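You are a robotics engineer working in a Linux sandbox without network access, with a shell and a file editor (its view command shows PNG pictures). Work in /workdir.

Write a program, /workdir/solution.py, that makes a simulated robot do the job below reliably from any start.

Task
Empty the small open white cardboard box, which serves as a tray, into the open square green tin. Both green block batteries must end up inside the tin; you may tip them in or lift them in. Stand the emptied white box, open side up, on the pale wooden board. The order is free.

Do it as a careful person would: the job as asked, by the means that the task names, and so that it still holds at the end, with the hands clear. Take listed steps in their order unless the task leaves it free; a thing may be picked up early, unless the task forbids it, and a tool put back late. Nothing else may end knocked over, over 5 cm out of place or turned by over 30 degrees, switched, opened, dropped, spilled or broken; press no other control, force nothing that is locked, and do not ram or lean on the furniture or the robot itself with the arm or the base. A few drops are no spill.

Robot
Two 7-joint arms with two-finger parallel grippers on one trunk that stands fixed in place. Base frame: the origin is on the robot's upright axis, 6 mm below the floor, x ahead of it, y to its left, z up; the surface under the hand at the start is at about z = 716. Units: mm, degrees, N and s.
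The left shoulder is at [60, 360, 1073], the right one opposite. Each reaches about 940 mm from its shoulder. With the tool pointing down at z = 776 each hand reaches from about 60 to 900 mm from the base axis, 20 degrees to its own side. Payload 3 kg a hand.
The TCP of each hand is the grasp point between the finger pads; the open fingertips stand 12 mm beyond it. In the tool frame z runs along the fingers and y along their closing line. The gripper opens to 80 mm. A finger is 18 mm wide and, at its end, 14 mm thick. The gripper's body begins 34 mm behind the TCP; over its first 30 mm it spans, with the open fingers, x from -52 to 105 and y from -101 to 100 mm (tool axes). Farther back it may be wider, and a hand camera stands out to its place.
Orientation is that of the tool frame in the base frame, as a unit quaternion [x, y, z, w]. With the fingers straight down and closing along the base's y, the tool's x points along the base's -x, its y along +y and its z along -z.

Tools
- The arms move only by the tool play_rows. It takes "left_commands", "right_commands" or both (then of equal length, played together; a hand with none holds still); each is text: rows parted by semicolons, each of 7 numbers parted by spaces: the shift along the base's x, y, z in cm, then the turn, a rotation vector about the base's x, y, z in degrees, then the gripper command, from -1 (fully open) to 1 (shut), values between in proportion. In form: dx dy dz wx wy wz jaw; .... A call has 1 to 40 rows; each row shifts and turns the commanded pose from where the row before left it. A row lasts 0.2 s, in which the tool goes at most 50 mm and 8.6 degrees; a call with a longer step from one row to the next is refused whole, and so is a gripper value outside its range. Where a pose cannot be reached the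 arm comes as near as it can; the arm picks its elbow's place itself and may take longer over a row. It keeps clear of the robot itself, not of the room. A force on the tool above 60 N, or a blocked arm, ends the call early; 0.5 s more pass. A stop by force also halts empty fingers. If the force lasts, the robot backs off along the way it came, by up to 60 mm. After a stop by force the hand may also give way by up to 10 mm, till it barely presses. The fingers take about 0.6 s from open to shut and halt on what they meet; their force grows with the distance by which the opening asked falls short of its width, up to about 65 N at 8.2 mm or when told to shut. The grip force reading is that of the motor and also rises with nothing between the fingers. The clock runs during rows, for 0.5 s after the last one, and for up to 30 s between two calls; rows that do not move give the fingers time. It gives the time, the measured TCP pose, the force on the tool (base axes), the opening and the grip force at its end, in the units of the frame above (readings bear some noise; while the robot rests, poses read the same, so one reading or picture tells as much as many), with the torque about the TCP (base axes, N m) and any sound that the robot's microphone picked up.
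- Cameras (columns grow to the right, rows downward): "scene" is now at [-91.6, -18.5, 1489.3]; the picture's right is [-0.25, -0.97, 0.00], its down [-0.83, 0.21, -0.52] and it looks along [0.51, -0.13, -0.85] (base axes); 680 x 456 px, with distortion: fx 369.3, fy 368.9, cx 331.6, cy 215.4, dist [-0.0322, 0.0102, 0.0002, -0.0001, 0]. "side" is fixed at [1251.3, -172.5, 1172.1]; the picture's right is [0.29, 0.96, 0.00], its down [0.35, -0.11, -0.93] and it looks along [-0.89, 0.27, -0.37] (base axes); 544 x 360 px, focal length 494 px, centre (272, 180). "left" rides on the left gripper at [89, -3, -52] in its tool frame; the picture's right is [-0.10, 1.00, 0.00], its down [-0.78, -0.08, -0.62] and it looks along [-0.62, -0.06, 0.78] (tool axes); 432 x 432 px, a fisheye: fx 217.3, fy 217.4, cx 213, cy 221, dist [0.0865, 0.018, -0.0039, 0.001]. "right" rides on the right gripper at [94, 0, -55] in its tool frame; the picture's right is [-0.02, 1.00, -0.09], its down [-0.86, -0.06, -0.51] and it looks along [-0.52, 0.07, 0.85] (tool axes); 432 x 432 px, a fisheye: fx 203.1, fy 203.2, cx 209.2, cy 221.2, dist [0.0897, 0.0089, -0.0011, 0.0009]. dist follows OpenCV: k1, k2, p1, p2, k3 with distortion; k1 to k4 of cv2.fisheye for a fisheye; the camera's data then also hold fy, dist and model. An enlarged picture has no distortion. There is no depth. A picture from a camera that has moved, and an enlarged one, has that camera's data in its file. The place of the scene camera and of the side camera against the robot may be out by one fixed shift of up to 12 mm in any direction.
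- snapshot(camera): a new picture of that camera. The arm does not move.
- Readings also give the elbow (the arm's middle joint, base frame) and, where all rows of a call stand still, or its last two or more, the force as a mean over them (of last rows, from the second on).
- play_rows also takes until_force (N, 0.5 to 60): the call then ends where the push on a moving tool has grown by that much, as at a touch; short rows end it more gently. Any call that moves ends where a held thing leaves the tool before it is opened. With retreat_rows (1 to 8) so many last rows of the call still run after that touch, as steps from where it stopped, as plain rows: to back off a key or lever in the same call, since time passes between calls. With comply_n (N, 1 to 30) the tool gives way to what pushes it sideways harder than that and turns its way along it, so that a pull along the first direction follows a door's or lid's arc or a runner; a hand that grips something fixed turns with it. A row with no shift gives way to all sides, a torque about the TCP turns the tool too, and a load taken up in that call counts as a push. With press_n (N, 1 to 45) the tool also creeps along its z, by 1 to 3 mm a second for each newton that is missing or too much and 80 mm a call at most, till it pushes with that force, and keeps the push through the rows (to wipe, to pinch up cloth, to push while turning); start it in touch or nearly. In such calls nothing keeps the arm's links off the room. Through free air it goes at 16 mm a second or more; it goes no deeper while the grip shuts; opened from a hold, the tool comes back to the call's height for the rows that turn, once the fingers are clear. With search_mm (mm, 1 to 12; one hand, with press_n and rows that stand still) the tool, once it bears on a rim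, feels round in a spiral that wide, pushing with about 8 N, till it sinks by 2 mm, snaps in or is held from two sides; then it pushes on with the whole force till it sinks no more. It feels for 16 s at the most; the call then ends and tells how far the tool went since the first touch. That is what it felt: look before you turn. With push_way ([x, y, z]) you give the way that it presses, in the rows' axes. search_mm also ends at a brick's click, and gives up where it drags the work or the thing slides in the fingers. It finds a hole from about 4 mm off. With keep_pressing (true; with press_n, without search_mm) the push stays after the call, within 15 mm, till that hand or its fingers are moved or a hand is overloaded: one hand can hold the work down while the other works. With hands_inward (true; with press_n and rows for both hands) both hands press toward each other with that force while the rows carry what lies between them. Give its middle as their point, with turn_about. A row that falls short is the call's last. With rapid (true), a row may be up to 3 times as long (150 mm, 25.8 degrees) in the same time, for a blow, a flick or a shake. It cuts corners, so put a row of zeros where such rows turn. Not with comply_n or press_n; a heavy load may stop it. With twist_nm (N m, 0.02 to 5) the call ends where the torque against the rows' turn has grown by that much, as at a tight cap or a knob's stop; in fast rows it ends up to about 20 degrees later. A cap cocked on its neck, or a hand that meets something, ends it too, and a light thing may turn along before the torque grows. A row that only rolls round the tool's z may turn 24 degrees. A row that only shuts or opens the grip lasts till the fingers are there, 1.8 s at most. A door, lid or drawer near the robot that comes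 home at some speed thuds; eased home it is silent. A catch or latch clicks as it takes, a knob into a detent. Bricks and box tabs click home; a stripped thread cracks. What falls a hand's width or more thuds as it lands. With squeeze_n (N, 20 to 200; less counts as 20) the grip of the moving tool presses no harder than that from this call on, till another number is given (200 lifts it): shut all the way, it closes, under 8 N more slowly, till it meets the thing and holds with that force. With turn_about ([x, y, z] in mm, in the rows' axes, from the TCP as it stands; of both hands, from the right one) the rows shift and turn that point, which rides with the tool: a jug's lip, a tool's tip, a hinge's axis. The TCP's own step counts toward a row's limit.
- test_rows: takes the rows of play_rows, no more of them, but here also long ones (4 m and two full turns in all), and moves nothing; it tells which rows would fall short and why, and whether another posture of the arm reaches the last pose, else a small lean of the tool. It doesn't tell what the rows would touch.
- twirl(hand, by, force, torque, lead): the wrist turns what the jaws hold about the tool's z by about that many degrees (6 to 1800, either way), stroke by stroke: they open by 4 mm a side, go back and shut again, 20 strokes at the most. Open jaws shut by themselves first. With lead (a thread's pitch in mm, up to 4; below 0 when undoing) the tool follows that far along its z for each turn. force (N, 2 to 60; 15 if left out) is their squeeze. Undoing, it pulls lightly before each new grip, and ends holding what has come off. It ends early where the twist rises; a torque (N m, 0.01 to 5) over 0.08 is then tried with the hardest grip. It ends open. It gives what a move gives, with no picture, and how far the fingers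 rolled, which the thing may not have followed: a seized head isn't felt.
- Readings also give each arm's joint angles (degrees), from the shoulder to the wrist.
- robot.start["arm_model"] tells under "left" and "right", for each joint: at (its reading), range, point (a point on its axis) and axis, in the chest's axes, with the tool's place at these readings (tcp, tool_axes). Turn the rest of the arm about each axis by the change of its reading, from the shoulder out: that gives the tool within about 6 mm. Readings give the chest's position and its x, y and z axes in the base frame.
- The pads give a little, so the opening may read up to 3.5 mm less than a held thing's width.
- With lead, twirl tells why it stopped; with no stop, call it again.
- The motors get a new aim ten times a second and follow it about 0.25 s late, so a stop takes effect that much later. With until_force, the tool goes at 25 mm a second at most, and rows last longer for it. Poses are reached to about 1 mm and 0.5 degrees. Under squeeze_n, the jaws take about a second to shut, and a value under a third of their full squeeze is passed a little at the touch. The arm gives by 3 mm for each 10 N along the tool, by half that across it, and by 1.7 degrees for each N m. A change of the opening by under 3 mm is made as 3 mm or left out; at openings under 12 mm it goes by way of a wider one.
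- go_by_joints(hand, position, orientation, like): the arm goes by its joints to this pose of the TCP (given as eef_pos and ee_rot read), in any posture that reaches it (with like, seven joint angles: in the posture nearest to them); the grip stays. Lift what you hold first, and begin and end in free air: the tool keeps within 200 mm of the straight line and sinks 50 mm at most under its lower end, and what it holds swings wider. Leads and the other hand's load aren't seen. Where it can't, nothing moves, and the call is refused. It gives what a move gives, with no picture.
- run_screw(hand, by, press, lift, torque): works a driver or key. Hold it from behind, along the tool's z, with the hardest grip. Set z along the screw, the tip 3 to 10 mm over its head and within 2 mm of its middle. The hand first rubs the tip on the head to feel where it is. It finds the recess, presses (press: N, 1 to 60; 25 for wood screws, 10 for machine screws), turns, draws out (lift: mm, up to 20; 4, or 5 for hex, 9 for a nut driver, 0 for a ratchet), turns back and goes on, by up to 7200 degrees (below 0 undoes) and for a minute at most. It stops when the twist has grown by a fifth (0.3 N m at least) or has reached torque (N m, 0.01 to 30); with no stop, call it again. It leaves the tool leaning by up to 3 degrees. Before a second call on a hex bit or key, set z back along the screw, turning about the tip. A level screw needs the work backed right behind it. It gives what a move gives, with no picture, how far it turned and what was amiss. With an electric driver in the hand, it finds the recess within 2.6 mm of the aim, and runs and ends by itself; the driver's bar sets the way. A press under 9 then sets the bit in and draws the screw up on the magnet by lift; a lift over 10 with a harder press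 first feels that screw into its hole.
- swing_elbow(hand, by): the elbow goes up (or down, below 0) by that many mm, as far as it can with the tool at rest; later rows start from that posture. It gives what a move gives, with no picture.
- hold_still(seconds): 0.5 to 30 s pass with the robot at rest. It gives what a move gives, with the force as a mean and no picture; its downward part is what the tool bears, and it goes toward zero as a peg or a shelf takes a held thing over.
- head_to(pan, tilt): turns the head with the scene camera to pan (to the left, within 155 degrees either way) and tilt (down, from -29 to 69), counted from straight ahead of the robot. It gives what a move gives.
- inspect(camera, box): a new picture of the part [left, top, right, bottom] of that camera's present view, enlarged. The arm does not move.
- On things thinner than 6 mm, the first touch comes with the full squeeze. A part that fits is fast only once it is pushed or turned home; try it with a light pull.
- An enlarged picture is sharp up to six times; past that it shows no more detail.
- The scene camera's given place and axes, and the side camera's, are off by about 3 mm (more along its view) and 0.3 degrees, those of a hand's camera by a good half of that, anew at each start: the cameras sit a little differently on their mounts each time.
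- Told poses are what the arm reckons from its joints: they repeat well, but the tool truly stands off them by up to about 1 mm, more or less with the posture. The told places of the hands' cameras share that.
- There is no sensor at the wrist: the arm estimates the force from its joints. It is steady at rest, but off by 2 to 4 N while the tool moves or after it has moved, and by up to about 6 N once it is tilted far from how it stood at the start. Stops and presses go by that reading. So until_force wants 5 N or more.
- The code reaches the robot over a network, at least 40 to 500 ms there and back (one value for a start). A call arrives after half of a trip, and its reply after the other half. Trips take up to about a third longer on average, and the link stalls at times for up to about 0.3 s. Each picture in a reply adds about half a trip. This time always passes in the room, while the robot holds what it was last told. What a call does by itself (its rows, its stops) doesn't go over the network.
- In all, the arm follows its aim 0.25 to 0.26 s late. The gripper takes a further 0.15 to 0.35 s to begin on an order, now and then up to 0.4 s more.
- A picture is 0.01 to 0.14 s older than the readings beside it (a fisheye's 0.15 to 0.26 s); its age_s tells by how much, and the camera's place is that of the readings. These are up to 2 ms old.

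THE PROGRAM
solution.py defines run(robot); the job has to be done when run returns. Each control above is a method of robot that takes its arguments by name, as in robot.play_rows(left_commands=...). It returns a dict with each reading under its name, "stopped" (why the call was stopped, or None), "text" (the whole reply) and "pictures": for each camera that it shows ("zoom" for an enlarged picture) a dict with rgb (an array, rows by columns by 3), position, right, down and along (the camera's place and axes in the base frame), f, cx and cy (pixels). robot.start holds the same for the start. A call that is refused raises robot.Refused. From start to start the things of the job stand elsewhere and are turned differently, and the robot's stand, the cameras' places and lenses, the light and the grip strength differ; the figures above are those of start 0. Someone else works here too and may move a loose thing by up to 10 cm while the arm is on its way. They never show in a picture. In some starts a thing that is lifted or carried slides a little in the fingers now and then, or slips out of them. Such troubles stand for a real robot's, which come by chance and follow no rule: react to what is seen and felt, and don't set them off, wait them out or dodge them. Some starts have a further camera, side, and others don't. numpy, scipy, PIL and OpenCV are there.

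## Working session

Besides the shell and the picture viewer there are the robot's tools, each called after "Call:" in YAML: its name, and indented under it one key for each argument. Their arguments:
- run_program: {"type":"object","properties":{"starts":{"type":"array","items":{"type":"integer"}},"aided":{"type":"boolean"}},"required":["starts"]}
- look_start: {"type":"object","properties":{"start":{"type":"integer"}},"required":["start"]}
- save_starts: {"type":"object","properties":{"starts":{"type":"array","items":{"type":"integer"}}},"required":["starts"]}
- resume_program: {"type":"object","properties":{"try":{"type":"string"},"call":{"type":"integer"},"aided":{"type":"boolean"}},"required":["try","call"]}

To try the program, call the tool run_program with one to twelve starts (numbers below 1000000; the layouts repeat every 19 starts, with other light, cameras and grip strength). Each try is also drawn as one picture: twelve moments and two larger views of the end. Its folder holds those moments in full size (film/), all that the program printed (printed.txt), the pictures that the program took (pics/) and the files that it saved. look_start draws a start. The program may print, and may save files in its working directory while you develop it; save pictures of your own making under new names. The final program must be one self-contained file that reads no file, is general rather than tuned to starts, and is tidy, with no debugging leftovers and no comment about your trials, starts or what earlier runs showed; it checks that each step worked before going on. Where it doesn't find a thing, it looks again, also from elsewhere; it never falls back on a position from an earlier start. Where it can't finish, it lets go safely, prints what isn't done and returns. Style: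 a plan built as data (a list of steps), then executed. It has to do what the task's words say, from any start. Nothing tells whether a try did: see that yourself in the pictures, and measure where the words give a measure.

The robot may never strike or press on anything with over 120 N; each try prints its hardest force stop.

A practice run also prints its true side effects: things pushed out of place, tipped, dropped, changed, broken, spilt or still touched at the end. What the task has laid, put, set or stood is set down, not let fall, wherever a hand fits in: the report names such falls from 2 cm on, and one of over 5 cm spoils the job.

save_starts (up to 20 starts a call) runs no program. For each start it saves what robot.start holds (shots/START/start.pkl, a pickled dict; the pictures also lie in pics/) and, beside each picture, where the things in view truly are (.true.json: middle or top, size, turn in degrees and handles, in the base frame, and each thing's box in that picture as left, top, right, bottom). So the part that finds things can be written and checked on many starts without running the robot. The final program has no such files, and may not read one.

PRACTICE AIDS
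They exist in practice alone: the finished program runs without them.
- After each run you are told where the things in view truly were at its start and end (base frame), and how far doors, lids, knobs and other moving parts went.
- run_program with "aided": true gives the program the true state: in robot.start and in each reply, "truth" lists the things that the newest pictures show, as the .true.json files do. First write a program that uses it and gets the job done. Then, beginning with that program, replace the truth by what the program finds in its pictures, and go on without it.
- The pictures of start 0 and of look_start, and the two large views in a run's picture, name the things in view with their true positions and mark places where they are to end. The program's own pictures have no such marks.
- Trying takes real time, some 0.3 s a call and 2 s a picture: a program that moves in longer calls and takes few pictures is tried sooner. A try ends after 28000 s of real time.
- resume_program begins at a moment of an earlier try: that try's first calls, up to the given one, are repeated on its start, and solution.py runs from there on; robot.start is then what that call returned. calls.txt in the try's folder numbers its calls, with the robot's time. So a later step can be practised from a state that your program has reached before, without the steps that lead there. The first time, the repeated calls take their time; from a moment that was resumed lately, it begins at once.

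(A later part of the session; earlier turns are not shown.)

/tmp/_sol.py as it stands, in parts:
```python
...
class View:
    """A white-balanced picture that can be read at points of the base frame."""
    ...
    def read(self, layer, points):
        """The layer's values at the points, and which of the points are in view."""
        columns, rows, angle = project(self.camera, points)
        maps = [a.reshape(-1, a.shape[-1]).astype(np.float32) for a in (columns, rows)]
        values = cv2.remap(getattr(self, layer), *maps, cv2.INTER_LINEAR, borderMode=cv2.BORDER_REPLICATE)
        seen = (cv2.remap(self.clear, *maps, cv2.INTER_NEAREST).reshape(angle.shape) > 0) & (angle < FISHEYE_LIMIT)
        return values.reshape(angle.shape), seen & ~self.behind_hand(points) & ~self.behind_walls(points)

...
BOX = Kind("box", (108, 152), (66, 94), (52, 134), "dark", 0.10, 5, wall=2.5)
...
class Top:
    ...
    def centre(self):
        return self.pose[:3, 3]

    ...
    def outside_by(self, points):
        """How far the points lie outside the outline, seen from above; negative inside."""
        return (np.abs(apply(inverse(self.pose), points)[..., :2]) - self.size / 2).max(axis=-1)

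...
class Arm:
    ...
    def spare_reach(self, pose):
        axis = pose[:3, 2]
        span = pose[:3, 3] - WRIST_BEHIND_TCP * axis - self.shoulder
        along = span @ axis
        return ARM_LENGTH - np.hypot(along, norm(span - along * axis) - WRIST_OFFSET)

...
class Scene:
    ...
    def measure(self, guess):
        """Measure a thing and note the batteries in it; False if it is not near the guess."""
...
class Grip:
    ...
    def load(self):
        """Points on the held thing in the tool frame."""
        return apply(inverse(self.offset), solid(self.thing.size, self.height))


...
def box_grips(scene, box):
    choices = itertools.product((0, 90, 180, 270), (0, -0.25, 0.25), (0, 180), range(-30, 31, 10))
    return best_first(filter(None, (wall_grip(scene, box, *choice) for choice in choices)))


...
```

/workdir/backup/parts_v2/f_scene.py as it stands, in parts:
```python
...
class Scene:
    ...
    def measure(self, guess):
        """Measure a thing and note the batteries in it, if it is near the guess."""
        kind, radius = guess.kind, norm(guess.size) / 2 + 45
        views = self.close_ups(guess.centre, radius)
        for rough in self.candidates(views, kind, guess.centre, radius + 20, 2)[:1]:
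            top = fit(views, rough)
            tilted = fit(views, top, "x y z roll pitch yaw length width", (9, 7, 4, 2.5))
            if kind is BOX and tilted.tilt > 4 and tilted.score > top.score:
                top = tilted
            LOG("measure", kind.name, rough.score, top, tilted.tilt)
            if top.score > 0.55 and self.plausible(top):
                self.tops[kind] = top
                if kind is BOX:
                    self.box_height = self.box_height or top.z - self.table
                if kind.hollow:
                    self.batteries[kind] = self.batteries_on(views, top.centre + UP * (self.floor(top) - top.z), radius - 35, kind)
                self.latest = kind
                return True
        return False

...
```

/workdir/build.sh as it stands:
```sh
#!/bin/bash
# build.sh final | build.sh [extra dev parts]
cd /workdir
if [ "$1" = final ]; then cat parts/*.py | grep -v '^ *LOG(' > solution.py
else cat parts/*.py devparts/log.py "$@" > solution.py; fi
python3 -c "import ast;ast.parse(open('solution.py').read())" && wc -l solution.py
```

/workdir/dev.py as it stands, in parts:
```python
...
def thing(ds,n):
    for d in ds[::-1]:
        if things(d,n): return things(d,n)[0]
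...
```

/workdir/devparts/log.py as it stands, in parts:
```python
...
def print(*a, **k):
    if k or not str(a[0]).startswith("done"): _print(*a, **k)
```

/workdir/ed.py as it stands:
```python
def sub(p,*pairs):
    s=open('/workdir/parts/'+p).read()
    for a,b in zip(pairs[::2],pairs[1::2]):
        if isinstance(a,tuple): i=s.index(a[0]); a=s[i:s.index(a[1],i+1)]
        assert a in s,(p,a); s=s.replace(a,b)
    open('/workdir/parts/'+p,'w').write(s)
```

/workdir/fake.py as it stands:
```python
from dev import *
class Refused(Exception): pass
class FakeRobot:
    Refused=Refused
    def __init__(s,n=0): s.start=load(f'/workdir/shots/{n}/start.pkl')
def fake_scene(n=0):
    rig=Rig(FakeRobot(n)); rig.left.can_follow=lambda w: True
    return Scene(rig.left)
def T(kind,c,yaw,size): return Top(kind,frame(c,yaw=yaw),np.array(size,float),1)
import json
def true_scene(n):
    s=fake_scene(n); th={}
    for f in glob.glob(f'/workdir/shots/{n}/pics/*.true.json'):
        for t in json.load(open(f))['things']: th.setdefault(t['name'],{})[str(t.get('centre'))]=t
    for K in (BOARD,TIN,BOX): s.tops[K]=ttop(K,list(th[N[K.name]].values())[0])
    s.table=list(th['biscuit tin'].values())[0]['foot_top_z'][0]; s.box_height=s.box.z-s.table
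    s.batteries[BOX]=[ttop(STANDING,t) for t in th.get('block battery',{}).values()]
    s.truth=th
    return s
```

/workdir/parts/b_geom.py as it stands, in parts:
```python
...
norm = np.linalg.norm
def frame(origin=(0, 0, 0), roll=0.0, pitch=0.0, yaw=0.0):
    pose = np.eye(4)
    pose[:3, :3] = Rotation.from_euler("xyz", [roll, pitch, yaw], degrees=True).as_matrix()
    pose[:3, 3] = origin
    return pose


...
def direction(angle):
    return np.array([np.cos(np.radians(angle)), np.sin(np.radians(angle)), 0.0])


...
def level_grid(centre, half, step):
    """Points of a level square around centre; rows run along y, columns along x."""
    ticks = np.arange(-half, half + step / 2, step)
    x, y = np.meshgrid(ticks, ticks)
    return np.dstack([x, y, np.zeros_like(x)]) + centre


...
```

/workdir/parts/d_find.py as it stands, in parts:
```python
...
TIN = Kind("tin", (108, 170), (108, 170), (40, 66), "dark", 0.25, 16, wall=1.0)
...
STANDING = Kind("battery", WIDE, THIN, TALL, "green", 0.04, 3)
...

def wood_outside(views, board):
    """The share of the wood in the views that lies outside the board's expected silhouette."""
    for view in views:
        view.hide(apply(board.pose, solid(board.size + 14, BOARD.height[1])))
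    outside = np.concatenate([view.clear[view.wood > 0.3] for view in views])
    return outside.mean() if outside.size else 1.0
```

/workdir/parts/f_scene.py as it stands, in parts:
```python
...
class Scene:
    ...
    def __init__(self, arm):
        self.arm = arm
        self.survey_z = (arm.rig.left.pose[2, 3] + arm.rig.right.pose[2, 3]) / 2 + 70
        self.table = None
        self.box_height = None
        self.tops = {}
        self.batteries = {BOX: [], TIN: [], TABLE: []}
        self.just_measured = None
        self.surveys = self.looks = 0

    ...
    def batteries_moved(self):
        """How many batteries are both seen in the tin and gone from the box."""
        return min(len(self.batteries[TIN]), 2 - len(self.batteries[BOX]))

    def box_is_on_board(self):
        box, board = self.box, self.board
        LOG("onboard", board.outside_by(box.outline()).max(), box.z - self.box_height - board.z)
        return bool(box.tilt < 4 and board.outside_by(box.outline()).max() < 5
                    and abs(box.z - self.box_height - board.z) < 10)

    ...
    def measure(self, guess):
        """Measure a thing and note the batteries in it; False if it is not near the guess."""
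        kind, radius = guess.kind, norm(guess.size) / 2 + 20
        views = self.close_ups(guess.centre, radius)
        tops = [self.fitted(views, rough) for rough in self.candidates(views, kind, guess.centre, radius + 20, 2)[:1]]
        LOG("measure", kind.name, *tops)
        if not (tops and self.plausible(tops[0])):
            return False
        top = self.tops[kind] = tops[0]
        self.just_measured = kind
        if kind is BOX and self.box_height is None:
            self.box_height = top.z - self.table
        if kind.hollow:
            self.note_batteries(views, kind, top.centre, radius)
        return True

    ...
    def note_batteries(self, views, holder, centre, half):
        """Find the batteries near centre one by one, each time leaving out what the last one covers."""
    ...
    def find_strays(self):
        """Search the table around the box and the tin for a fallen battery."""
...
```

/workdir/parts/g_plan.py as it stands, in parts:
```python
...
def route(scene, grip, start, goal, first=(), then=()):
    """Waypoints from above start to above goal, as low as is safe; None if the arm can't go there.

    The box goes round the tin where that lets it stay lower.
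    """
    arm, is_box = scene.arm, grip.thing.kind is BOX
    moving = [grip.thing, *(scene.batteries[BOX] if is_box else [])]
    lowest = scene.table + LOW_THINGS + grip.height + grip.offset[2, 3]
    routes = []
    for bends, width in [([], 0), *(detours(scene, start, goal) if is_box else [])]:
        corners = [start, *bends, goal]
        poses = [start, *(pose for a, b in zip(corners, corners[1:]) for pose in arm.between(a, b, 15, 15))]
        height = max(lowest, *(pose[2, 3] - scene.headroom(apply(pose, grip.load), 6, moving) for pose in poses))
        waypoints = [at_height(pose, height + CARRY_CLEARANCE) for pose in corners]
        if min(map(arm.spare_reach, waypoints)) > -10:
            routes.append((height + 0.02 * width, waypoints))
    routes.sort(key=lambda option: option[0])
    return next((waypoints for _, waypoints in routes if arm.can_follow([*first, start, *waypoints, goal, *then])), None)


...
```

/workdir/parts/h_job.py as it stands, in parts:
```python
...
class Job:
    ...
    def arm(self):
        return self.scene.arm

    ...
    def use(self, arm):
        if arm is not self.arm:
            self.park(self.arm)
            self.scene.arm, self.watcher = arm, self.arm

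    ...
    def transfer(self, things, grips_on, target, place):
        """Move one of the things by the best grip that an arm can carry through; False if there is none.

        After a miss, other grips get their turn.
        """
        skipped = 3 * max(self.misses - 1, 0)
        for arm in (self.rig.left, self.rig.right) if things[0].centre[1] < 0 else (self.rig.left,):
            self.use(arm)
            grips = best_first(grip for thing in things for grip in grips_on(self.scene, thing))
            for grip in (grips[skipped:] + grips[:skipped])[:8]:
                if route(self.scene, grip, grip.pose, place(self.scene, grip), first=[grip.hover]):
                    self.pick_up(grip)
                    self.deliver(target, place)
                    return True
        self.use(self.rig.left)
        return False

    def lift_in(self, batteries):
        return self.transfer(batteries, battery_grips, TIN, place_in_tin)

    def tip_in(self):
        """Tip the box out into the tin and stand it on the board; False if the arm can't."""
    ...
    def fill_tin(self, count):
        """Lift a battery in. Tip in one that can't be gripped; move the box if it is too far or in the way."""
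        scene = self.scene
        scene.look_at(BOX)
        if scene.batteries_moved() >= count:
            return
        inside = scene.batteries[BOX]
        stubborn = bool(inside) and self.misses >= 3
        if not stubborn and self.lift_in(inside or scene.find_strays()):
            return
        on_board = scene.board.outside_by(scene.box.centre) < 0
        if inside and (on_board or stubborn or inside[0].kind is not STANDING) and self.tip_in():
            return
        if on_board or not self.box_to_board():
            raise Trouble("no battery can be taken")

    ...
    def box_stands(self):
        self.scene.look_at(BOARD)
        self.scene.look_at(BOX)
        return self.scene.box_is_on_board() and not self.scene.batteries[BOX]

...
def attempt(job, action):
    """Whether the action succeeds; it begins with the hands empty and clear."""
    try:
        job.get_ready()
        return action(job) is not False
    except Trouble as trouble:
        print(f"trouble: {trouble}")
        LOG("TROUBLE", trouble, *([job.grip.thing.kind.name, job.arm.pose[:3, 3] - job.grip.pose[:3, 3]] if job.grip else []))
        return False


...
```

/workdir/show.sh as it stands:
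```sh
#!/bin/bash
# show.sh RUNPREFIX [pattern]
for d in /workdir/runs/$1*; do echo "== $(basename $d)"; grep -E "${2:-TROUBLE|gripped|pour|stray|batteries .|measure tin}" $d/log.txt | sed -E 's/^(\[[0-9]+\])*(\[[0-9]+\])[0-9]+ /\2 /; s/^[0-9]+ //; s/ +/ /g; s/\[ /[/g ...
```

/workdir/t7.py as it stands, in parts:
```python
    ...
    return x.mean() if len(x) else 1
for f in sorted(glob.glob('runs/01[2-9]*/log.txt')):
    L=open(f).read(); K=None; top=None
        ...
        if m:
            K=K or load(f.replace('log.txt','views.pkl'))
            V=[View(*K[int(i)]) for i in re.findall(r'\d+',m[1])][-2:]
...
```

View /workdir/runs/017_start7/film.png

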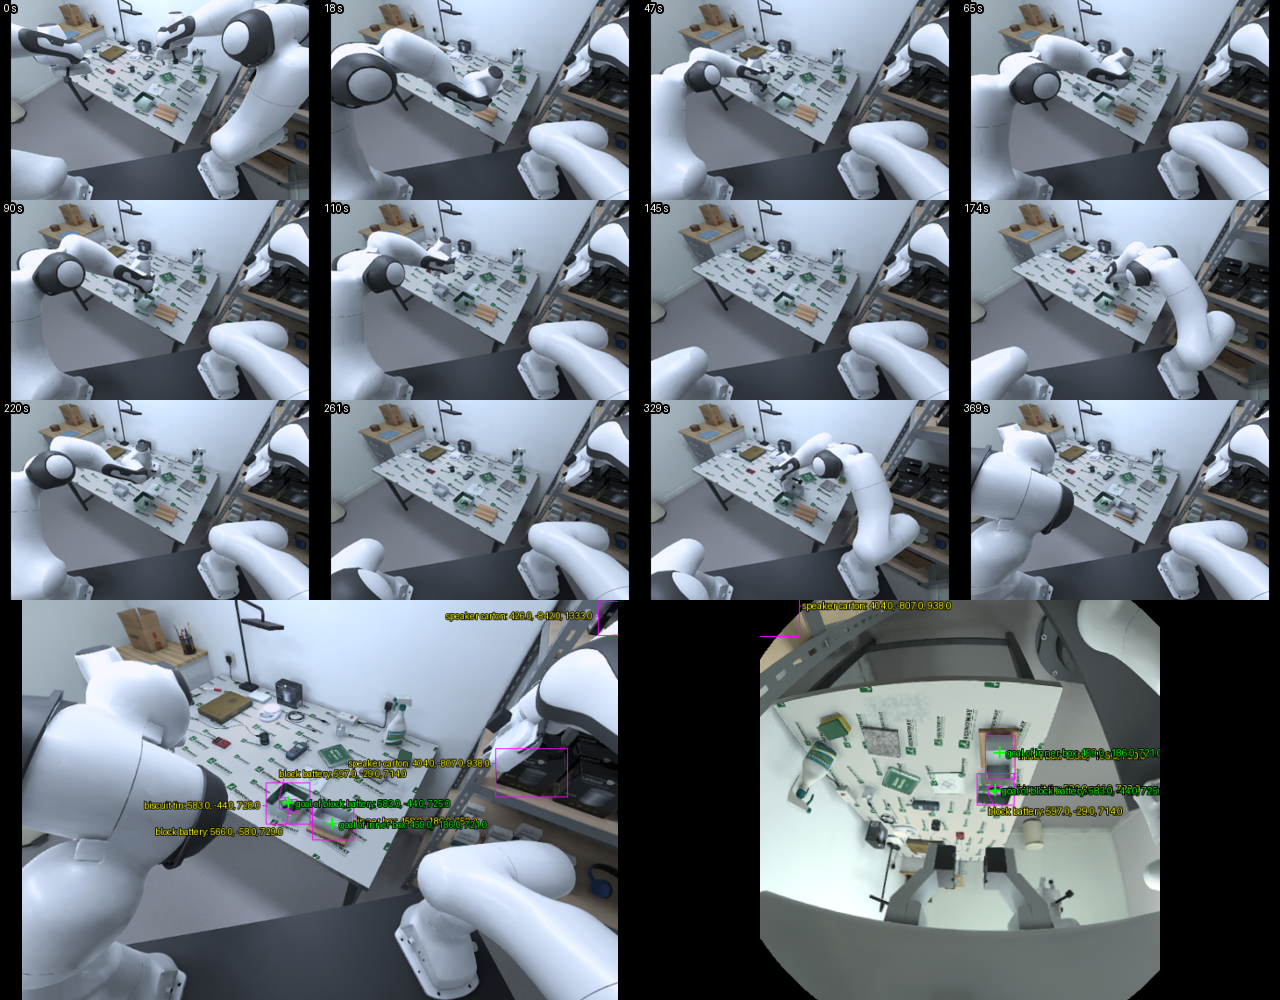

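```bash
cd /workdir && cat > t8.py <<'E'
from fake import *
import re
R={0:[],1:[]}
for f in sorted(glob.glob('runs/01[2-9]*/log.txt')):
    L=open(f).read().split('\n'); K=load(f.replace('log.txt','views.pkl'))
    for l,nx in zip(L,L[1:]):
        m=re.match(r'((?:\[\d+\])+)\d+ measure.*?<box \[(.*?)\] y(\S+) t0 \[(.*?)\] (0\.[89])',l)
        if not m: continue
        top=T(BOX,np.array(m[2].split(),float),float(m[3]),np.array(m[4].split(),float))
        if top.centre[0]>880: continue
        V=[View(*K[int(i)]) for i in re.findall(r'\d+',m[1])[-3:]]
        g=level_grid(top.centre,80,2); ins=top.outside_by(g)<-4
        n=re.search(r'batteries (0\.\d+)',nx); has=int(bool(n and float(n[1])>.45))
        G=[v.read('green',g) for v in V]
        R[has].append([sorted(4*((a>th)&s&ins).sum() for a,s in G)[k] for th in (.03,.05,.07) for k in (1,2)]+[f[5:-8]+m[1][-4:]])
for k,v in R.items():
    a=np.array([x[:-1] for x in v]); print(k,len(v),np.percentile(a,[0,5,50] if k else [100,95,50],axis=0))
    print(sorted(v,key=lambda x:x[3]*(1 if k else -1))[:3])
E
python3 t8.py | sed 's/np.int64//g'; python3 - <<'E'
from fake import *
for n in (6,9,18,17,14,11):
    s=true_scene(n); s.batteries[BOX]=[]; b=s.box; out=[]
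    for a in (-60,-30,0,30):
        s.tops[BOX]=replace(b,pose=frame(100*direction(a))@b.pose)
        G=box_grips(s,s.box)[:8]
        out.append((tuple(int(x) for x in s.box.centre[:2]),int(s.arm.spare_reach(G[0].pose)),int(max(s.arm.spare_reach(g.pose) for g in G))))
    print(n,out)
E
```

```text
0 124 [[0. 4. 0. 0. 0. 0.]
 [0. 0. 0. 0. 0. 0.]
 [0. 0. 0. 0. 0. 0.]]
[[(0), (0), (0), (0), (0), (0), '012_start21[49]'], [(0), (0), (0), (0), (0), (0), '012_start21[55]'], [(0), (0), (0), (0), (0), (0), '012_start24[27]']]
1 104 [[344.  436.  308.  384.  268.  276. ]
 [388.  468.  344.  392.6 308.6 320. ]
 [810.  850.  692.  742.  598.  644. ]]
[[(388), (436), (344), (384), (320), (320), '014_start18[19]'], [(392), (472), (316), (384), (292), (292), '015_start103[20]'], [(344), (468), (308), (384), (268), (276), '015_start106[20]']]
6 [((880, 26), 15, 33), ((916, 63), 14, 14), ((930, 113), 17, 17), ((916, 163), 12, 26)]
9 [((879, -25), 10, 30), ((915, 11), 12, 12), ((929, 61), 18, 18), ((915, 111), 17, 28)]
18 [((832, -93), 18, 18), ((868, -56), 5, 5), ((882, -7), 15, 15), ((868, 42), 17, 31)]
17 [((828, -77), 7, 24), ((864, -40), 11, 11), ((878, 9), 20, 20), ((864, 58), 13, 35)]
14 [((854, 81), 27, 44), ((890, 118), 6, 28), ((904, 168), 9, 33), ((890, 218), 34, 61)]
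11 [((822, -38), 7, 47), ((858, -1), 16, 32), ((872, 48), 8, 40), ((858, 98), 18, 41)]
```

```bash
cd /workdir && python3 - <<'E'
from ed import sub
sub('d_find.py','def wood_outside(','''def green_within(views, rim):
    """The largest green area (square mm) that one of the views shows through a rim."""
    grid = level_grid(rim.centre, norm(rim.size) / 2, 1)
    inside = rim.outside_by(grid) < -4 - rim.tilt / 2
    return max((inside & seen & (green > 0.05)).sum() for green, seen in (view.read("green", grid) for view in views))


def wood_outside(''')
sub('f_scene.py','        self.box_height = None\n','        self.box_height = None\n        self.box_is_empty = False\n',
'2 - len(self.batteries[BOX]))','2 - max(len(self.batteries[BOX]), not self.box_is_empty))',
('        if kind is BOX and self.box_height is None:','        return True'),'''        if kind is BOX:
            self.box_height = self.box_height or top.z - self.table
            self.box_is_empty = green_within(views, top) < 60
            self.batteries[BOX] = []
        if kind is TIN or kind is BOX and not self.box_is_empty:
            self.note_batteries(views, kind, top.centre, radius)
''')
sub('h_job.py',('        inside = scene.batteries[BOX]\n','        if on_board or not'),'''        filled = not scene.box_is_empty
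        batteries = scene.batteries[BOX] if filled else scene.find_strays()
        stubborn = filled and (self.misses >= 3 or not batteries)
        if not stubborn and self.lift_in(batteries):
            return
        on_board = scene.board.outside_by(scene.box.centre) < 0
        if filled and (on_board or stubborn or batteries[0].kind is not STANDING) and self.tip_in():
            return
''','self.scene.box_is_on_board() and not self.scene.batteries[BOX]','self.scene.box_is_on_board() and self.scene.box_is_empty',
'return action(job) is not False','return action(job) in (None, True)')
E
cat > devparts/far.py <<'E'


# ---- development only: far batteries count as out of reach
_route = route
def route(scene, grip, *a, **k):
    if grip.thing.kind is not BOX and grip.thing.centre[0] > 785: return None
    return _route(scene, grip, *a, **k)
E
./build.sh devparts/far.py
```

```text
1181 solution.py
```

Call:
run_program:
  starts: [18,9,11,6]

```text
start 18: the program ran to its end; ended at 200 s after 115 calls; force stops 0; side effects: none; picture: runs/018_start18/film.png
truly, at the start (base frame, mm): block battery middle [803.0, 10.0, 750.0], turned -142.0 degrees; biscuit tin middle [629.0, -78.0, 747.0], turned -166.0 degrees; block battery middle [761.0, -23.0, 750.0], turned -142.0 degrees; inner box middle [782.0, -7.0, 753.0], turned -142.0 degrees; pine board top top [444.0, -277.0, 742.0], turned -59.0 degrees; pine board middle [444.0, -277.0, 733.0], turned -59.0 degrees; glass plate middle [680.0, -280.0, 727.0], turned -149.0 degrees; sound meter hold button middle [823.0, -233.0, 749.0], slid to -0.0 (shut 0.0, open 1.0); sound meter power button middle [821.0, -210.0, 749.0], slid to -0.0 (shut 0.0, open 1.0)
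truly, at the end (base frame, mm): block battery middle [651.0, -73.0, 750.0], turned -150.0 degrees; biscuit tin middle [630.0, -80.0, 747.0], turned -166.0 degrees; block battery middle [613.0, -107.0, 750.0], turned -142.0 degrees; inner box middle [444.0, -276.0, 772.0], turned -149.0 degrees; pine board top top [445.0, -278.0, 742.0], turned -59.0 degrees
truly, parts that move: sound meter hold button slides from 0 (shut) to 1 (open) mm: -0 at the start, -0 to -0 on the way, -0 at the end; sound meter power button slides from 0 (shut) to 1 (open) mm: -0 at the start, -0 to -0 on the way, -0 at the end

start 9: the program ran to its end; ended at 222 s after 115 calls; force stops 0; side effects: none; picture: runs/018_start9/film.png
truly, at the start (base frame, mm): block battery middle [852.0, 80.0, 839.0], turned -140.0 degrees; biscuit tin middle [542.0, -62.0, 835.0], turned -144.0 degrees; block battery middle [806.0, 42.0, 839.0], turned -140.0 degrees; inner box middle [829.0, 61.0, 843.0], turned -140.0 degrees; pine board top top [467.0, -285.0, 830.0], turned -68.0 degrees; glass plate middle [699.0, -287.0, 813.0], turned -161.0 degrees; pine board middle [467.0, -285.0, 820.0], turned -68.0 degrees; biscuit tin lid middle [874.0, -438.0, 816.0], turned -122.0 degrees; sound meter middle [989.0, -207.0, 823.0], turned -95.0 degrees
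truly, at the end (base frame, mm): block battery middle [560.0, -50.0, 839.0], turned -158.0 degrees; biscuit tin middle [543.0, -64.0, 835.0], turned -144.0 degrees; block battery middle [523.0, -75.0, 839.0], turned -158.0 degrees; inner box middle [466.0, -283.0, 864.0], turned -158.0 degrees; pine board top top [467.0, -285.0, 830.0], turned -68.0 degrees
truly, parts that move: sound meter power button slides from 0 (shut) to 1 (open) mm: -0 at the start, -0 to -0 on the way, -0 at the end; sound meter hold button slides from 0 (shut) to 1 (open) mm: -0 at the start, -0 to -0 on the way, -0 at the end

start 11: the program ran to its end; ended at 179 s after 115 calls; force stops 0; side effects: none; picture: runs/018_start11/film.png
truly, at the start (base frame, mm): block battery middle [792.0, 65.0, 732.0], turned -140.0 degrees; biscuit tin middle [693.0, -82.0, 730.0], turned -52.0 degrees; block battery middle [752.0, 31.0, 732.0], turned -140.0 degrees; inner box middle [772.0, 48.0, 735.0], turned -140.0 degrees; pine board top top [469.0, -241.0, 724.0], turned -45.0 degrees; pine board middle [469.0, -241.0, 715.0], turned -45.0 degrees; glass plate middle [693.0, -266.0, 710.0], turned -148.0 degrees; sound meter hold button middle [841.0, -221.0, 731.0], slid to -0.0 (shut 0.0, open 1.0); sound meter power button middle [849.0, -200.0, 731.0], slid to -0.0 (shut 0.0, open 1.0); biscuit tin lid middle [810.0, -383.0, 712.0], turned -147.0 degrees
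truly, at the end (base frame, mm): block battery middle [710.0, -69.0, 732.0], turned -134.0 degrees; biscuit tin middle [694.0, -83.0, 730.0], turned -52.0 degrees; block battery middle [677.0, -95.0, 732.0], turned -140.0 degrees; inner box middle [471.0, -241.0, 754.0], turned -135.0 degrees; pine board top top [469.0, -241.0, 724.0], turned -45.0 degrees; speaker carton middle [317.0, -845.0, 936.0], turned -135.0 degrees
truly, parts that move: sound meter hold button slides from 0 (shut) to 1 (open) mm: -0 at the start, -0 to -0 on the way, -0 at the end; sound meter power button slides from 0 (shut) to 1 (open) mm: -0 at the start, -0 to -0 on the way, -0 at the end

start 6: the program ran to its end; ended at 196 s after 106 calls; force stops 0; side effects: none; picture: runs/018_start6/film.png
truly, at the start (base frame, mm): block battery middle [849.0, 133.0, 769.0], turned -134.0 degrees; biscuit tin middle [729.0, -55.0, 769.0], turned -139.0 degrees; block battery middle [811.0, 94.0, 769.0], turned -134.0 degrees; inner box middle [830.0, 113.0, 773.0], turned -134.0 degrees; pine board top top [541.0, -227.0, 761.0], turned -54.0 degrees; pine board middle [541.0, -227.0, 752.0], turned -54.0 degrees; glass plate middle [805.0, -201.0, 746.0], turned -138.0 degrees
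truly, at the end (base frame, mm): block battery middle [691.0, -59.0, 755.0], turned -120.0 degrees; biscuit tin middle [724.0, -60.0, 769.0], turned -137.0 degrees; block battery middle [677.0, -78.0, 759.0], turned 9.0 degrees; inner box middle [541.0, -225.0, 792.0], turned -144.0 degrees; pine board top top [541.0, -227.0, 761.0], turned -54.0 degrees
truly, parts that move: sound meter hold button slides from 0 (shut) to 1 (open) mm: -0 at the start, -0 to -0 on the way, -0 at the end; sound meter power button slides from 0 (shut) to 1 (open) mm: -0 at the start, -0 to -0 on the way, -0 at the end
trouble: the left hand fell short of its pose
```

```bash
cd /workdir && ./show.sh 018_start6 . 150 | sed -n 5,60p; sed -n 28,80p runs/018_start6/calls.txt | tr '\n' ';'
```

```text
batteries 0.28<S [658 -47 795] y2 [26 20] 0.31>
[12] measure box <box [828 114 803] y46 [126 78] 0.95>
batteries 0.89<S [847 133 787] y46 [26 17] 0.92>
batteries 0.85<S [809 94 787] y47 [26 17] 0.90>
[13] now <box [829 113 803] y46 [126 78] 0.97> [0.6 -1.1 0. ]
gripped 2.10 2.50 18 [0. 37.7 -12. ] -133.84 [14.4 -13.9 0. ] 55.99
route [802. 140. 863.] [859. -8. 863.] [712. -184. 863.] [518. -196. 863.]
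[15] set 5.30 the force on the tool changed
[18] measure tin <tin [727 -55 794] y41 [126 125] 0.95>
batteries
[21] measure box <box [539 -226 823] y35 [126 78] 0.91>
batteries 0.88<F [501 -241 781] y124 [43 26] 0.89>
batteries 0.87<F [543 -211 780] y125 [43 25] 0.91>
parked [-204.0, 413.2, 1258.0] [4.0, -68.5, -25.0, 147.7, -7.1, 86.4, -53.5] [290.3 469.1 1210.1]
parked [-205.1, -418.0, 1253.9] [4.9, -69.3, -25.4, 147.9, -8.2, 86.7, -52.9] [288.8 -470.4 1209.8]
pour -139.25 [-18.4 -0. 0. ] -29.79 -24.74
[22] now <box [539 -229 823] y35 [126 78] 0.84> [0.6 -2.3 0. ]
gripped 2.10 2.50 18 [34. 37.7 -12. ] 35.49 [-11.6 16.3 0. ] 69.87
TROUBLE the left hand fell short of its pose box [99.1 112.4 99. ]
[25] measure tin <tin [723 -60 794] y43 [126 125] 0.95>
batteries 0.84<F [691 -60 760] y150 [43 25] 0.85>
batteries 0.72<E [678 -78 770] y147 [43 17] 0.87>
[28] measure box <box [539 -225 822] y36 [126 78] 0.89>
[31] measure tin <tin [723 -60 794] y43 [126 125] 0.90>
batteries 0.82<F [691 -59 760] y150 [43 25] 0.84>
batteries 0.75<E [677 -78 769] y147 [43 17] 0.88>
[34] measure box <box [539 -225 822] y36 [126 78] 0.90>
onboard -13.25 3.80
[37] measure board <board [539 -228 759] y36 [155 116] 0.93>
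[40] measure box <box [539 -225 822] y36 [126 78] 0.91>
onboard -12.39 3.97
28 46.6 s test_rows;29 48.8 s play_rows;30 49.0 s inspect;31 52.1 s play_rows;32 54.5 s play_rows;33 55.9 s play_rows;34 56.6 s test_rows;35 63.0 s play_rows;36 63.1 s inspect;37 63.3 s inspect;38 68.2 s play_rows;39 69.5 s play_rows;40 71.1 s play_rows;41 72.8 s play_rows;42 73.0 s inspect;43 74.6 s play_rows;44 74.7 s inspect;45 76.2 s play_rows;46 76.4 s inspect;47 80.4 s play_rows;48 80.5 s inspect;49 82.8 s play_rows;50 82.9 s inspect;51 84.4 s play_rows;52 84.5 s inspect;53 91.7 s play_rows;54 93.6 s play_rows;55 95.3 s test_rows;56 100.0 s play_rows;57 100.1 s inspect;58 103.2 s play_rows;59 105.6 s play_rows;60 107.1 s play_rows;61 110.9 s play_rows;62 116.5 s play_rows;63 125.2 s play_rows;64 127.6 s play_rows;65 128.1 s test_rows;66 132.4 s play_rows;67 140.7 s play_rows;68 141.9 s play_rows;69 143.3 s play_rows;70 150.2 s play_rows;71 150.3 s inspect;72 151.9 s play_rows;73 152.1 s inspect;74 153.7 s play_rows;75 153.9 s inspect;76 157.5 s play_rows;77 157.7 s inspect;78 159.2 s play_rows;79 159.3 s inspect;80 161.6 s play_rows;
```

View /workdir/runs/018_start6/film.png

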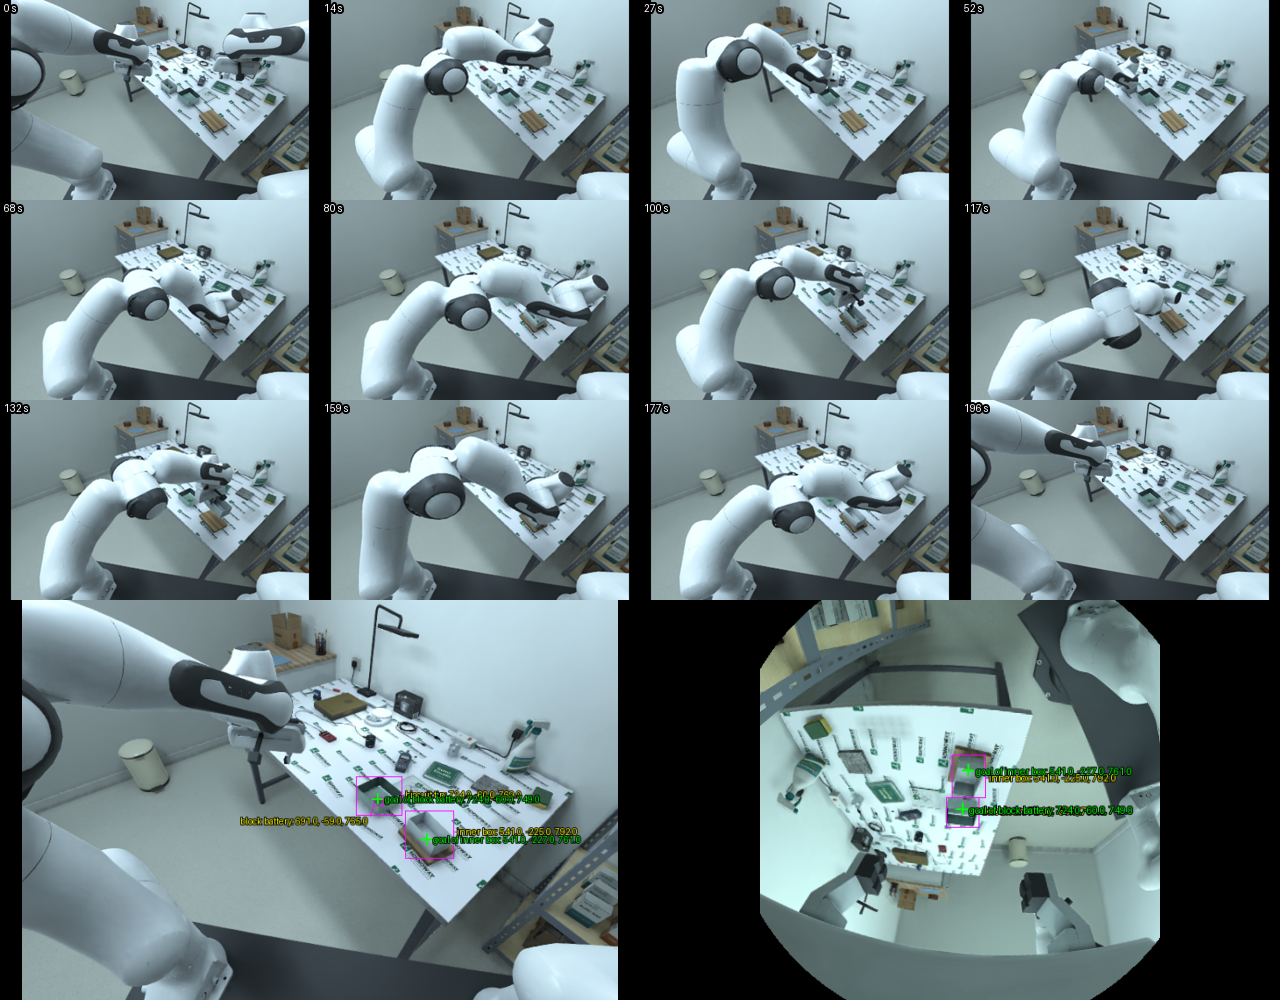

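```bash
cd /workdir && python3 - <<'E'
from ed import sub
sub('g_plan.py','if is_box else [])]:\n        corners','if is_box and scene.box_is_empty else [])]:\n        corners','The box goes round the tin','The empty box goes round the tin')
sub('h_job.py','''                    return True
        self.use(self.rig.left)
''','''                    return True
            if not grips:
                break
        self.use(self.rig.left)
''')
E
./build.sh final; awk 'length>120{print FILENAME": "FNR": "$0}' solution.py; python3 -m pyflakes solution.py; sed -n '/^# -* grips/,$p' solution.py | sed -n '1,16p;118,175p;215,500p'
```

```text
1138 solution.py
solution.py: 613:         return list(filter(likely, rectangles(self.with_walls(views, but=kind), kind, self.on_floor(centre), half, step)))
solution.py: 846:     return next((waypoints for _, waypoints in routes if arm.can_follow([*first, start, *waypoints, goal, *then])), None)
solution.py: 886:         low = [self.pose(angle, max(self.lift(angle + change) for change in (-5, 0, 5))) for angle in (93, 105, 118, 130)]
solution.py: 893:         spots = [frame(scene.tin.centre, yaw=yaw) @ frame((*shift, 0)) for shift in itertools.product((-20, -8, 4, 14), (0, -12, 12))]
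# ---------------------------------------------------------------- grips and routes

FINGERTIP = 12.0        # beyond the TCP
SNUG = 6.0              # play between the jaws while they slide down along a thing
CARRY_CLEARANCE = 24.0  # leaves room for a load that slides in the fingers
HOVER_HEIGHT = 110.0
LOW_THINGS = 25.0       # the height allowed for whatever else lies on the table
HAND_BODY = np.vstack([block((-21, -101, -80), (21, 101, -34), 5), block((-52, -17, -83), (-21, 17, -44), 5),
                       block((21, -24, -83), (112, 24, -47), 5), block((-50, -50, -260), (50, 50, -105), 12)])


def hand_outline(opening):
    """Points on the gripper in the tool frame."""
    aside = np.linspace(0, 26.5, 20)
    ahead = np.where(aside <= 14, FINGERTIP, np.interp(aside, (14, 26.5), (-7, -23)))
    fingers = [np.column_stack([np.full(20, x), side * (opening / 2 + aside), ahead])

def place_on_board(scene, grip):
    """The tool pose that stands the held box in the middle of the board, lengthwise."""
    poses = [raised(scene.board.pose, grip.height) @ frame(yaw=turn) @ grip.offset for turn in (0, 180)]
    return max(poses, key=lambda pose: ease(scene.arm, pose) - 0.02 * norm(turn_between(grip.pose, pose)))


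def leaned_out(arm, pose):
    """The pose, leaned away from the shoulder by as little as brings it within reach."""
    axis = direction(heading(pose[:3, 3] - arm.shoulder) - 90)
    leaned = pose.copy()
    for angle in range(0, 21, 5):
        leaned[:3, :3] = Rotation.from_rotvec(angle * axis, degrees=True).as_matrix() @ pose[:3, :3]
        if arm.spare_reach(leaned) > 0:
            break
    return leaned


def detours(scene, start, goal):
    """The bends of ways from start to goal round the far side of the tin, each with its width."""
    line = list(scene.arm.between(start, goal, 20, 360))
    abreast = np.argmin([norm((pose[:3, 3] - scene.tin.centre)[:2]) for pose in line])
    aside = direction(heading(goal[:3, 3] - start[:3, 3]) + 90)
    aside *= np.sign(aside @ goal[:3, 3])
    for width, spread in itertools.product(range(20, 201, 20), (2, 4, 6)):
        ends = np.clip((abreast - spread, abreast + spread), 0, len(line) - 1)
        yield [leaned_out(scene.arm, frame(width * aside) @ line[end]) for end in ends], width


def route(scene, grip, start, goal, first=(), then=()):
    """Waypoints from above start to above goal, as low as is safe; None if the arm can't go there.

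    The empty box goes round the tin where that lets it stay lower.
    """
    arm, is_box = scene.arm, grip.thing.kind is BOX
    moving = [grip.thing, *(scene.batteries[BOX] if is_box else [])]
    lowest = scene.table + LOW_THINGS + grip.height + grip.offset[2, 3]
    routes = []
    for bends, width in [([], 0), *(detours(scene, start, goal) if is_box and scene.box_is_empty else [])]:
        corners = [start, *bends, goal]
        poses = [start, *(pose for a, b in zip(corners, corners[1:]) for pose in arm.between(a, b, 15, 15))]
        height = max(lowest, *(pose[2, 3] - scene.headroom(apply(pose, grip.load), 6, moving) for pose in poses))
        waypoints = [at_height(pose, height + CARRY_CLEARANCE) for pose in corners]
        if min(map(arm.spare_reach, waypoints)) > -10:
            routes.append((height + 0.02 * width, waypoints))
    routes.sort(key=lambda option: option[0])
    return next((waypoints for _, waypoints in routes if arm.can_follow([*first, start, *waypoints, goal, *then])), None)


def pour_grips(scene):
    """Pinches toward one end of a long wall, with the hand leaning out over that end."""
    choices = itertools.product((0, 180), (-1, 1), (0, 180), (20, 30, 40))
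    grips = [wall_grip(scene, scene.box, turn, 0.27 * end, flip, lean * end * (-1 if flip else 1))
             for turn, end, flip, lean in choices]
    return best_first(filter(None, grips))


class Pour:

# ---------------------------------------------------------------- the job

class Job:
    """The left arm does the work. The right one lends its camera and fetches what the left can't reach."""

    def __init__(self, robot):
        self.rig = Rig(robot)
        self.home = self.rig.left.pose
        self.scene = Scene(self.rig.left)
        self.watcher = self.rig.right
        self.grip = None
        self.misses = 0
        self.doubted = []

    @property
    def arm(self):
        return self.scene.arm

    def park(self, arm):
        """Draw an arm back to where its camera overlooks the work."""
        place = frame(arm.shoulder + (230, 110 * arm.side, 0), pitch=-20, yaw=-45 * arm.side) @ FINGERS_DOWN
        arm.move(at_height(place, self.scene.survey_z + 60))

    def use(self, arm):
        if arm is not self.arm:
            self.park(self.arm)
            self.scene.arm, self.watcher = arm, self.arm

    def holding(self):
        return self.grip is not None and self.arm.opening > 0.3 * self.grip.width

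    def has_moved(self, top):
        """Whether a thing has left its place. The held box hides much of the board, so both hands look at that."""
        radius = norm(top.size) / 2 + 25
        view = self.arm.zoom(top.centre, radius)
        if top.kind is BOARD:
            return wood_outside([view, self.watcher.zoom(top.centre, radius)], top) > 0.07
        if self.grip:
            view.hide(apply(self.arm.pose, self.grip.load))
        now = fit([view], top, "x y yaw")
        return now.score < 0.45 or norm(now.centre - top.centre) > 6

    def confirm(self, top):
        """Make sure that a thing is still in its place. A place that held good after a doubt is trusted."""
        if all(norm(place - top.centre) > 10 for place in self.doubted) and self.has_moved(top):
            self.doubted.append(top.centre)
            raise Trouble(f"the {top.kind.name} seems to have moved")

    def pick_up(self, grip):
        arm, scene, name = self.arm, self.scene, grip.thing.kind.name
        scene.just_measured = None
        self.misses += 1
        arm.move(grip.hover, jaws=grip.width + grip.play)
        self.confirm(scene.box if scene.holder(grip.thing.centre) is BOX else grip.thing)
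        if arm.play([grip.entry], step=4, until_force=TOUCH_N):
            raise Trouble(f"the fingers met something above the {name}")
        if grip.thing.kind is not BOX:
            arm.set_jaws(grip.width + SNUG)
        if arm.play([grip.pose], step=2, until_force=TOUCH_N):
            arm.play([raised(arm.pose, 1.5)])
        arm.set_jaws(0)
        self.grip = replace(grip, pose=arm.pose)
        if not self.holding() or arm.opening > grip.width + 4:
            self.release()
            raise Trouble(f"the jaws missed the {name}")
        self.misses = 0

    def carry(self, waypoints, step=25, turn=7):
        self.arm.move(*waypoints, step=step, turn=turn)
        if not self.holding():
            raise Trouble(f"the {self.grip.thing.kind.name} slipped out")

    def set_down(self, pose):
        """Lower the load till it touches, and let go if that is about where it should."""
        self.arm.play([raised(pose, -12)], step=3, until_force=TOUCH_N)
        if self.holding() and self.arm.pose[2, 3] > pose[2, 3] + CARRY_CLEARANCE + 4:
            raise Trouble(f"the {self.grip.thing.kind.name} met something on its way down")
        self.release()

    def release(self):
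        """Open the jaws and lift the hand clear. The box is then expected where the hand left it."""
        if self.grip.thing.kind is BOX:
            self.scene.tops[BOX] = replace(self.scene.box, pose=self.arm.pose @ inverse(self.grip.offset))
        self.grip = None
        self.arm.set_jaws(max(self.arm.opening + 11, 16))
        self.rise()

    def rise(self):
        if self.scene.table is not None and self.arm.pose[2, 3] < self.scene.table + 135:
            self.arm.play([at_height(self.arm.pose, self.scene.table + 140)], step=20)

    def get_ready(self):
        """Put back what the hand still holds, lift it clear, and give the work to the left arm."""
        if self.holding():
            self.arm.play(route(self.scene, self.grip, self.arm.pose, self.grip.pose) or [], step=25)
            self.arm.play([at_height(self.arm.pose, self.grip.pose[2, 3] - 12)], step=3, until_force=TOUCH_N)
        if self.grip:
            self.release()
        self.rise()
        self.use(self.rig.left)

    def deliver(self, target, place):
        """Carry the load to its place on or in the target, and set it down."""
        scene, grip = self.scene, self.grip
        goal = place(scene, grip)
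        waypoints = route(scene, grip, self.arm.pose, goal)
        if not waypoints:
            raise Trouble(f"the {target.name} is out of reach")
        self.carry(waypoints)
        self.confirm(scene.tops[target])
        self.set_down(goal)

    def transfer(self, things, grips_on, target, place):
        """Move one of the things by the best grip that an arm can carry through; False if there is none.

        After a miss, other grips get their turn.
        """
        skipped = 3 * max(self.misses - 1, 0)
        for arm in (self.rig.left, self.rig.right) if things[0].centre[1] < 0 else (self.rig.left,):
            self.use(arm)
            grips = best_first(grip for thing in things for grip in grips_on(self.scene, thing))
            for grip in (grips[skipped:] + grips[:skipped])[:8]:
                if route(self.scene, grip, grip.pose, place(self.scene, grip), first=[grip.hover]):
                    self.pick_up(grip)
                    self.deliver(target, place)
                    return True
            if not grips:
                break
        self.use(self.rig.left)
        return False

    def lift_in(self, batteries):
        return self.transfer(batteries, battery_grips, TIN, place_in_tin)

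    def tip_in(self):
        """Tip the box out into the tin and stand it on the board; False if the arm can't."""
        scene = self.scene
        for pour in best_first(pour for grip in pour_grips(scene)[:4] for pour in pours(scene, grip)[:12]):
            grip = pour.grip
            waypoints = route(scene, grip, grip.pose, pour.tilting[0], first=[grip.hover], then=pour.emptying)
            if waypoints:
                self.pick_up(grip)
                self.carry(waypoints)
                self.carry(pour.tilting, turn=4)
                self.carry(pour.emptying, step=5, turn=1.2)
                self.carry(pour.tilting[::-1])
                self.deliver(BOARD, place_on_board)
                return True
        return False

    def box_to_board(self):
        return self.transfer([self.scene.box], box_grips, BOARD, place_on_board)

    def make_room(self):
        self.park(self.watcher)

    def find_things(self):
        self.scene.find(BOARD, TIN, BOX)

    def fill_tin(self, count):
        """Lift a battery in. Tip in one that can't be gripped; move the box if it is too far or in the way."""
        scene = self.scene
        scene.look_at(BOX)
        if scene.batteries_moved() >= count:
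            return
        filled = not scene.box_is_empty
        batteries = scene.batteries[BOX] if filled else scene.find_strays()
        stubborn = filled and (self.misses >= 3 or not batteries)
        if not stubborn and self.lift_in(batteries):
            return
        on_board = scene.board.outside_by(scene.box.centre) < 0
        if filled and (on_board or stubborn or batteries[0].kind is not STANDING) and self.tip_in():
            return
        if on_board or not self.box_to_board():
            raise Trouble("no battery can be taken")

    def tin_holds(self, count):
        self.scene.batteries[TABLE] = []
        self.scene.look_at(TIN)
        self.scene.look_at(BOX)
        return self.scene.batteries_moved() >= count

    def stand_box(self):
        self.scene.look_at(BOX)
        if not self.scene.box_is_on_board() and not self.box_to_board():
            raise Trouble("the box can't be taken")

    def box_stands(self):
        self.scene.look_at(BOARD)
        self.scene.look_at(BOX)
        return self.scene.box_is_on_board() and self.scene.box_is_empty

    def withdraw(self):
        self.arm.move(self.home)


# ---------------------------------------------------------------- the plan

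@dataclass
class Step:
    goal: str
    act: Callable
    check: Callable = None      # without one, the step has worked if it met no trouble
    tries: int = 3
    vital: bool = False         # the later steps can't do without it


PLAN = [
    Step("make room for the left arm", Job.make_room, vital=True),
    Step("find the box, the tin and the board", Job.find_things, tries=4, vital=True),
    Step("put the first battery into the tin", partial(Job.fill_tin, count=1), partial(Job.tin_holds, count=1), 10),
    Step("put the second battery into the tin", partial(Job.fill_tin, count=2), partial(Job.tin_holds, count=2), 10),
    Step("stand the empty box on the board", Job.stand_box, Job.box_stands, 8),
    Step("take the hand away", Job.withdraw),
]


def attempt(job, action):
    """Whether the action succeeds; it begins with the hands empty and clear."""
    try:
        job.get_ready()
        return action(job) in (None, True)
    except Trouble as trouble:
        print(f"trouble: {trouble}")
        return False


def achieve(job, step):
    for _ in range(step.tries):
        worked = attempt(job, step.act)
        if attempt(job, step.check) if step.check else worked:
            return True
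    return False


def run(robot):
    job, blocked = Job(robot), False
    for step in PLAN:
        done = not blocked and achieve(job, step)
        blocked |= step.vital and not done
        print(f"{'done' if done else 'not done'}: {step.goal}")
python3.13: No module named pyflakes
```

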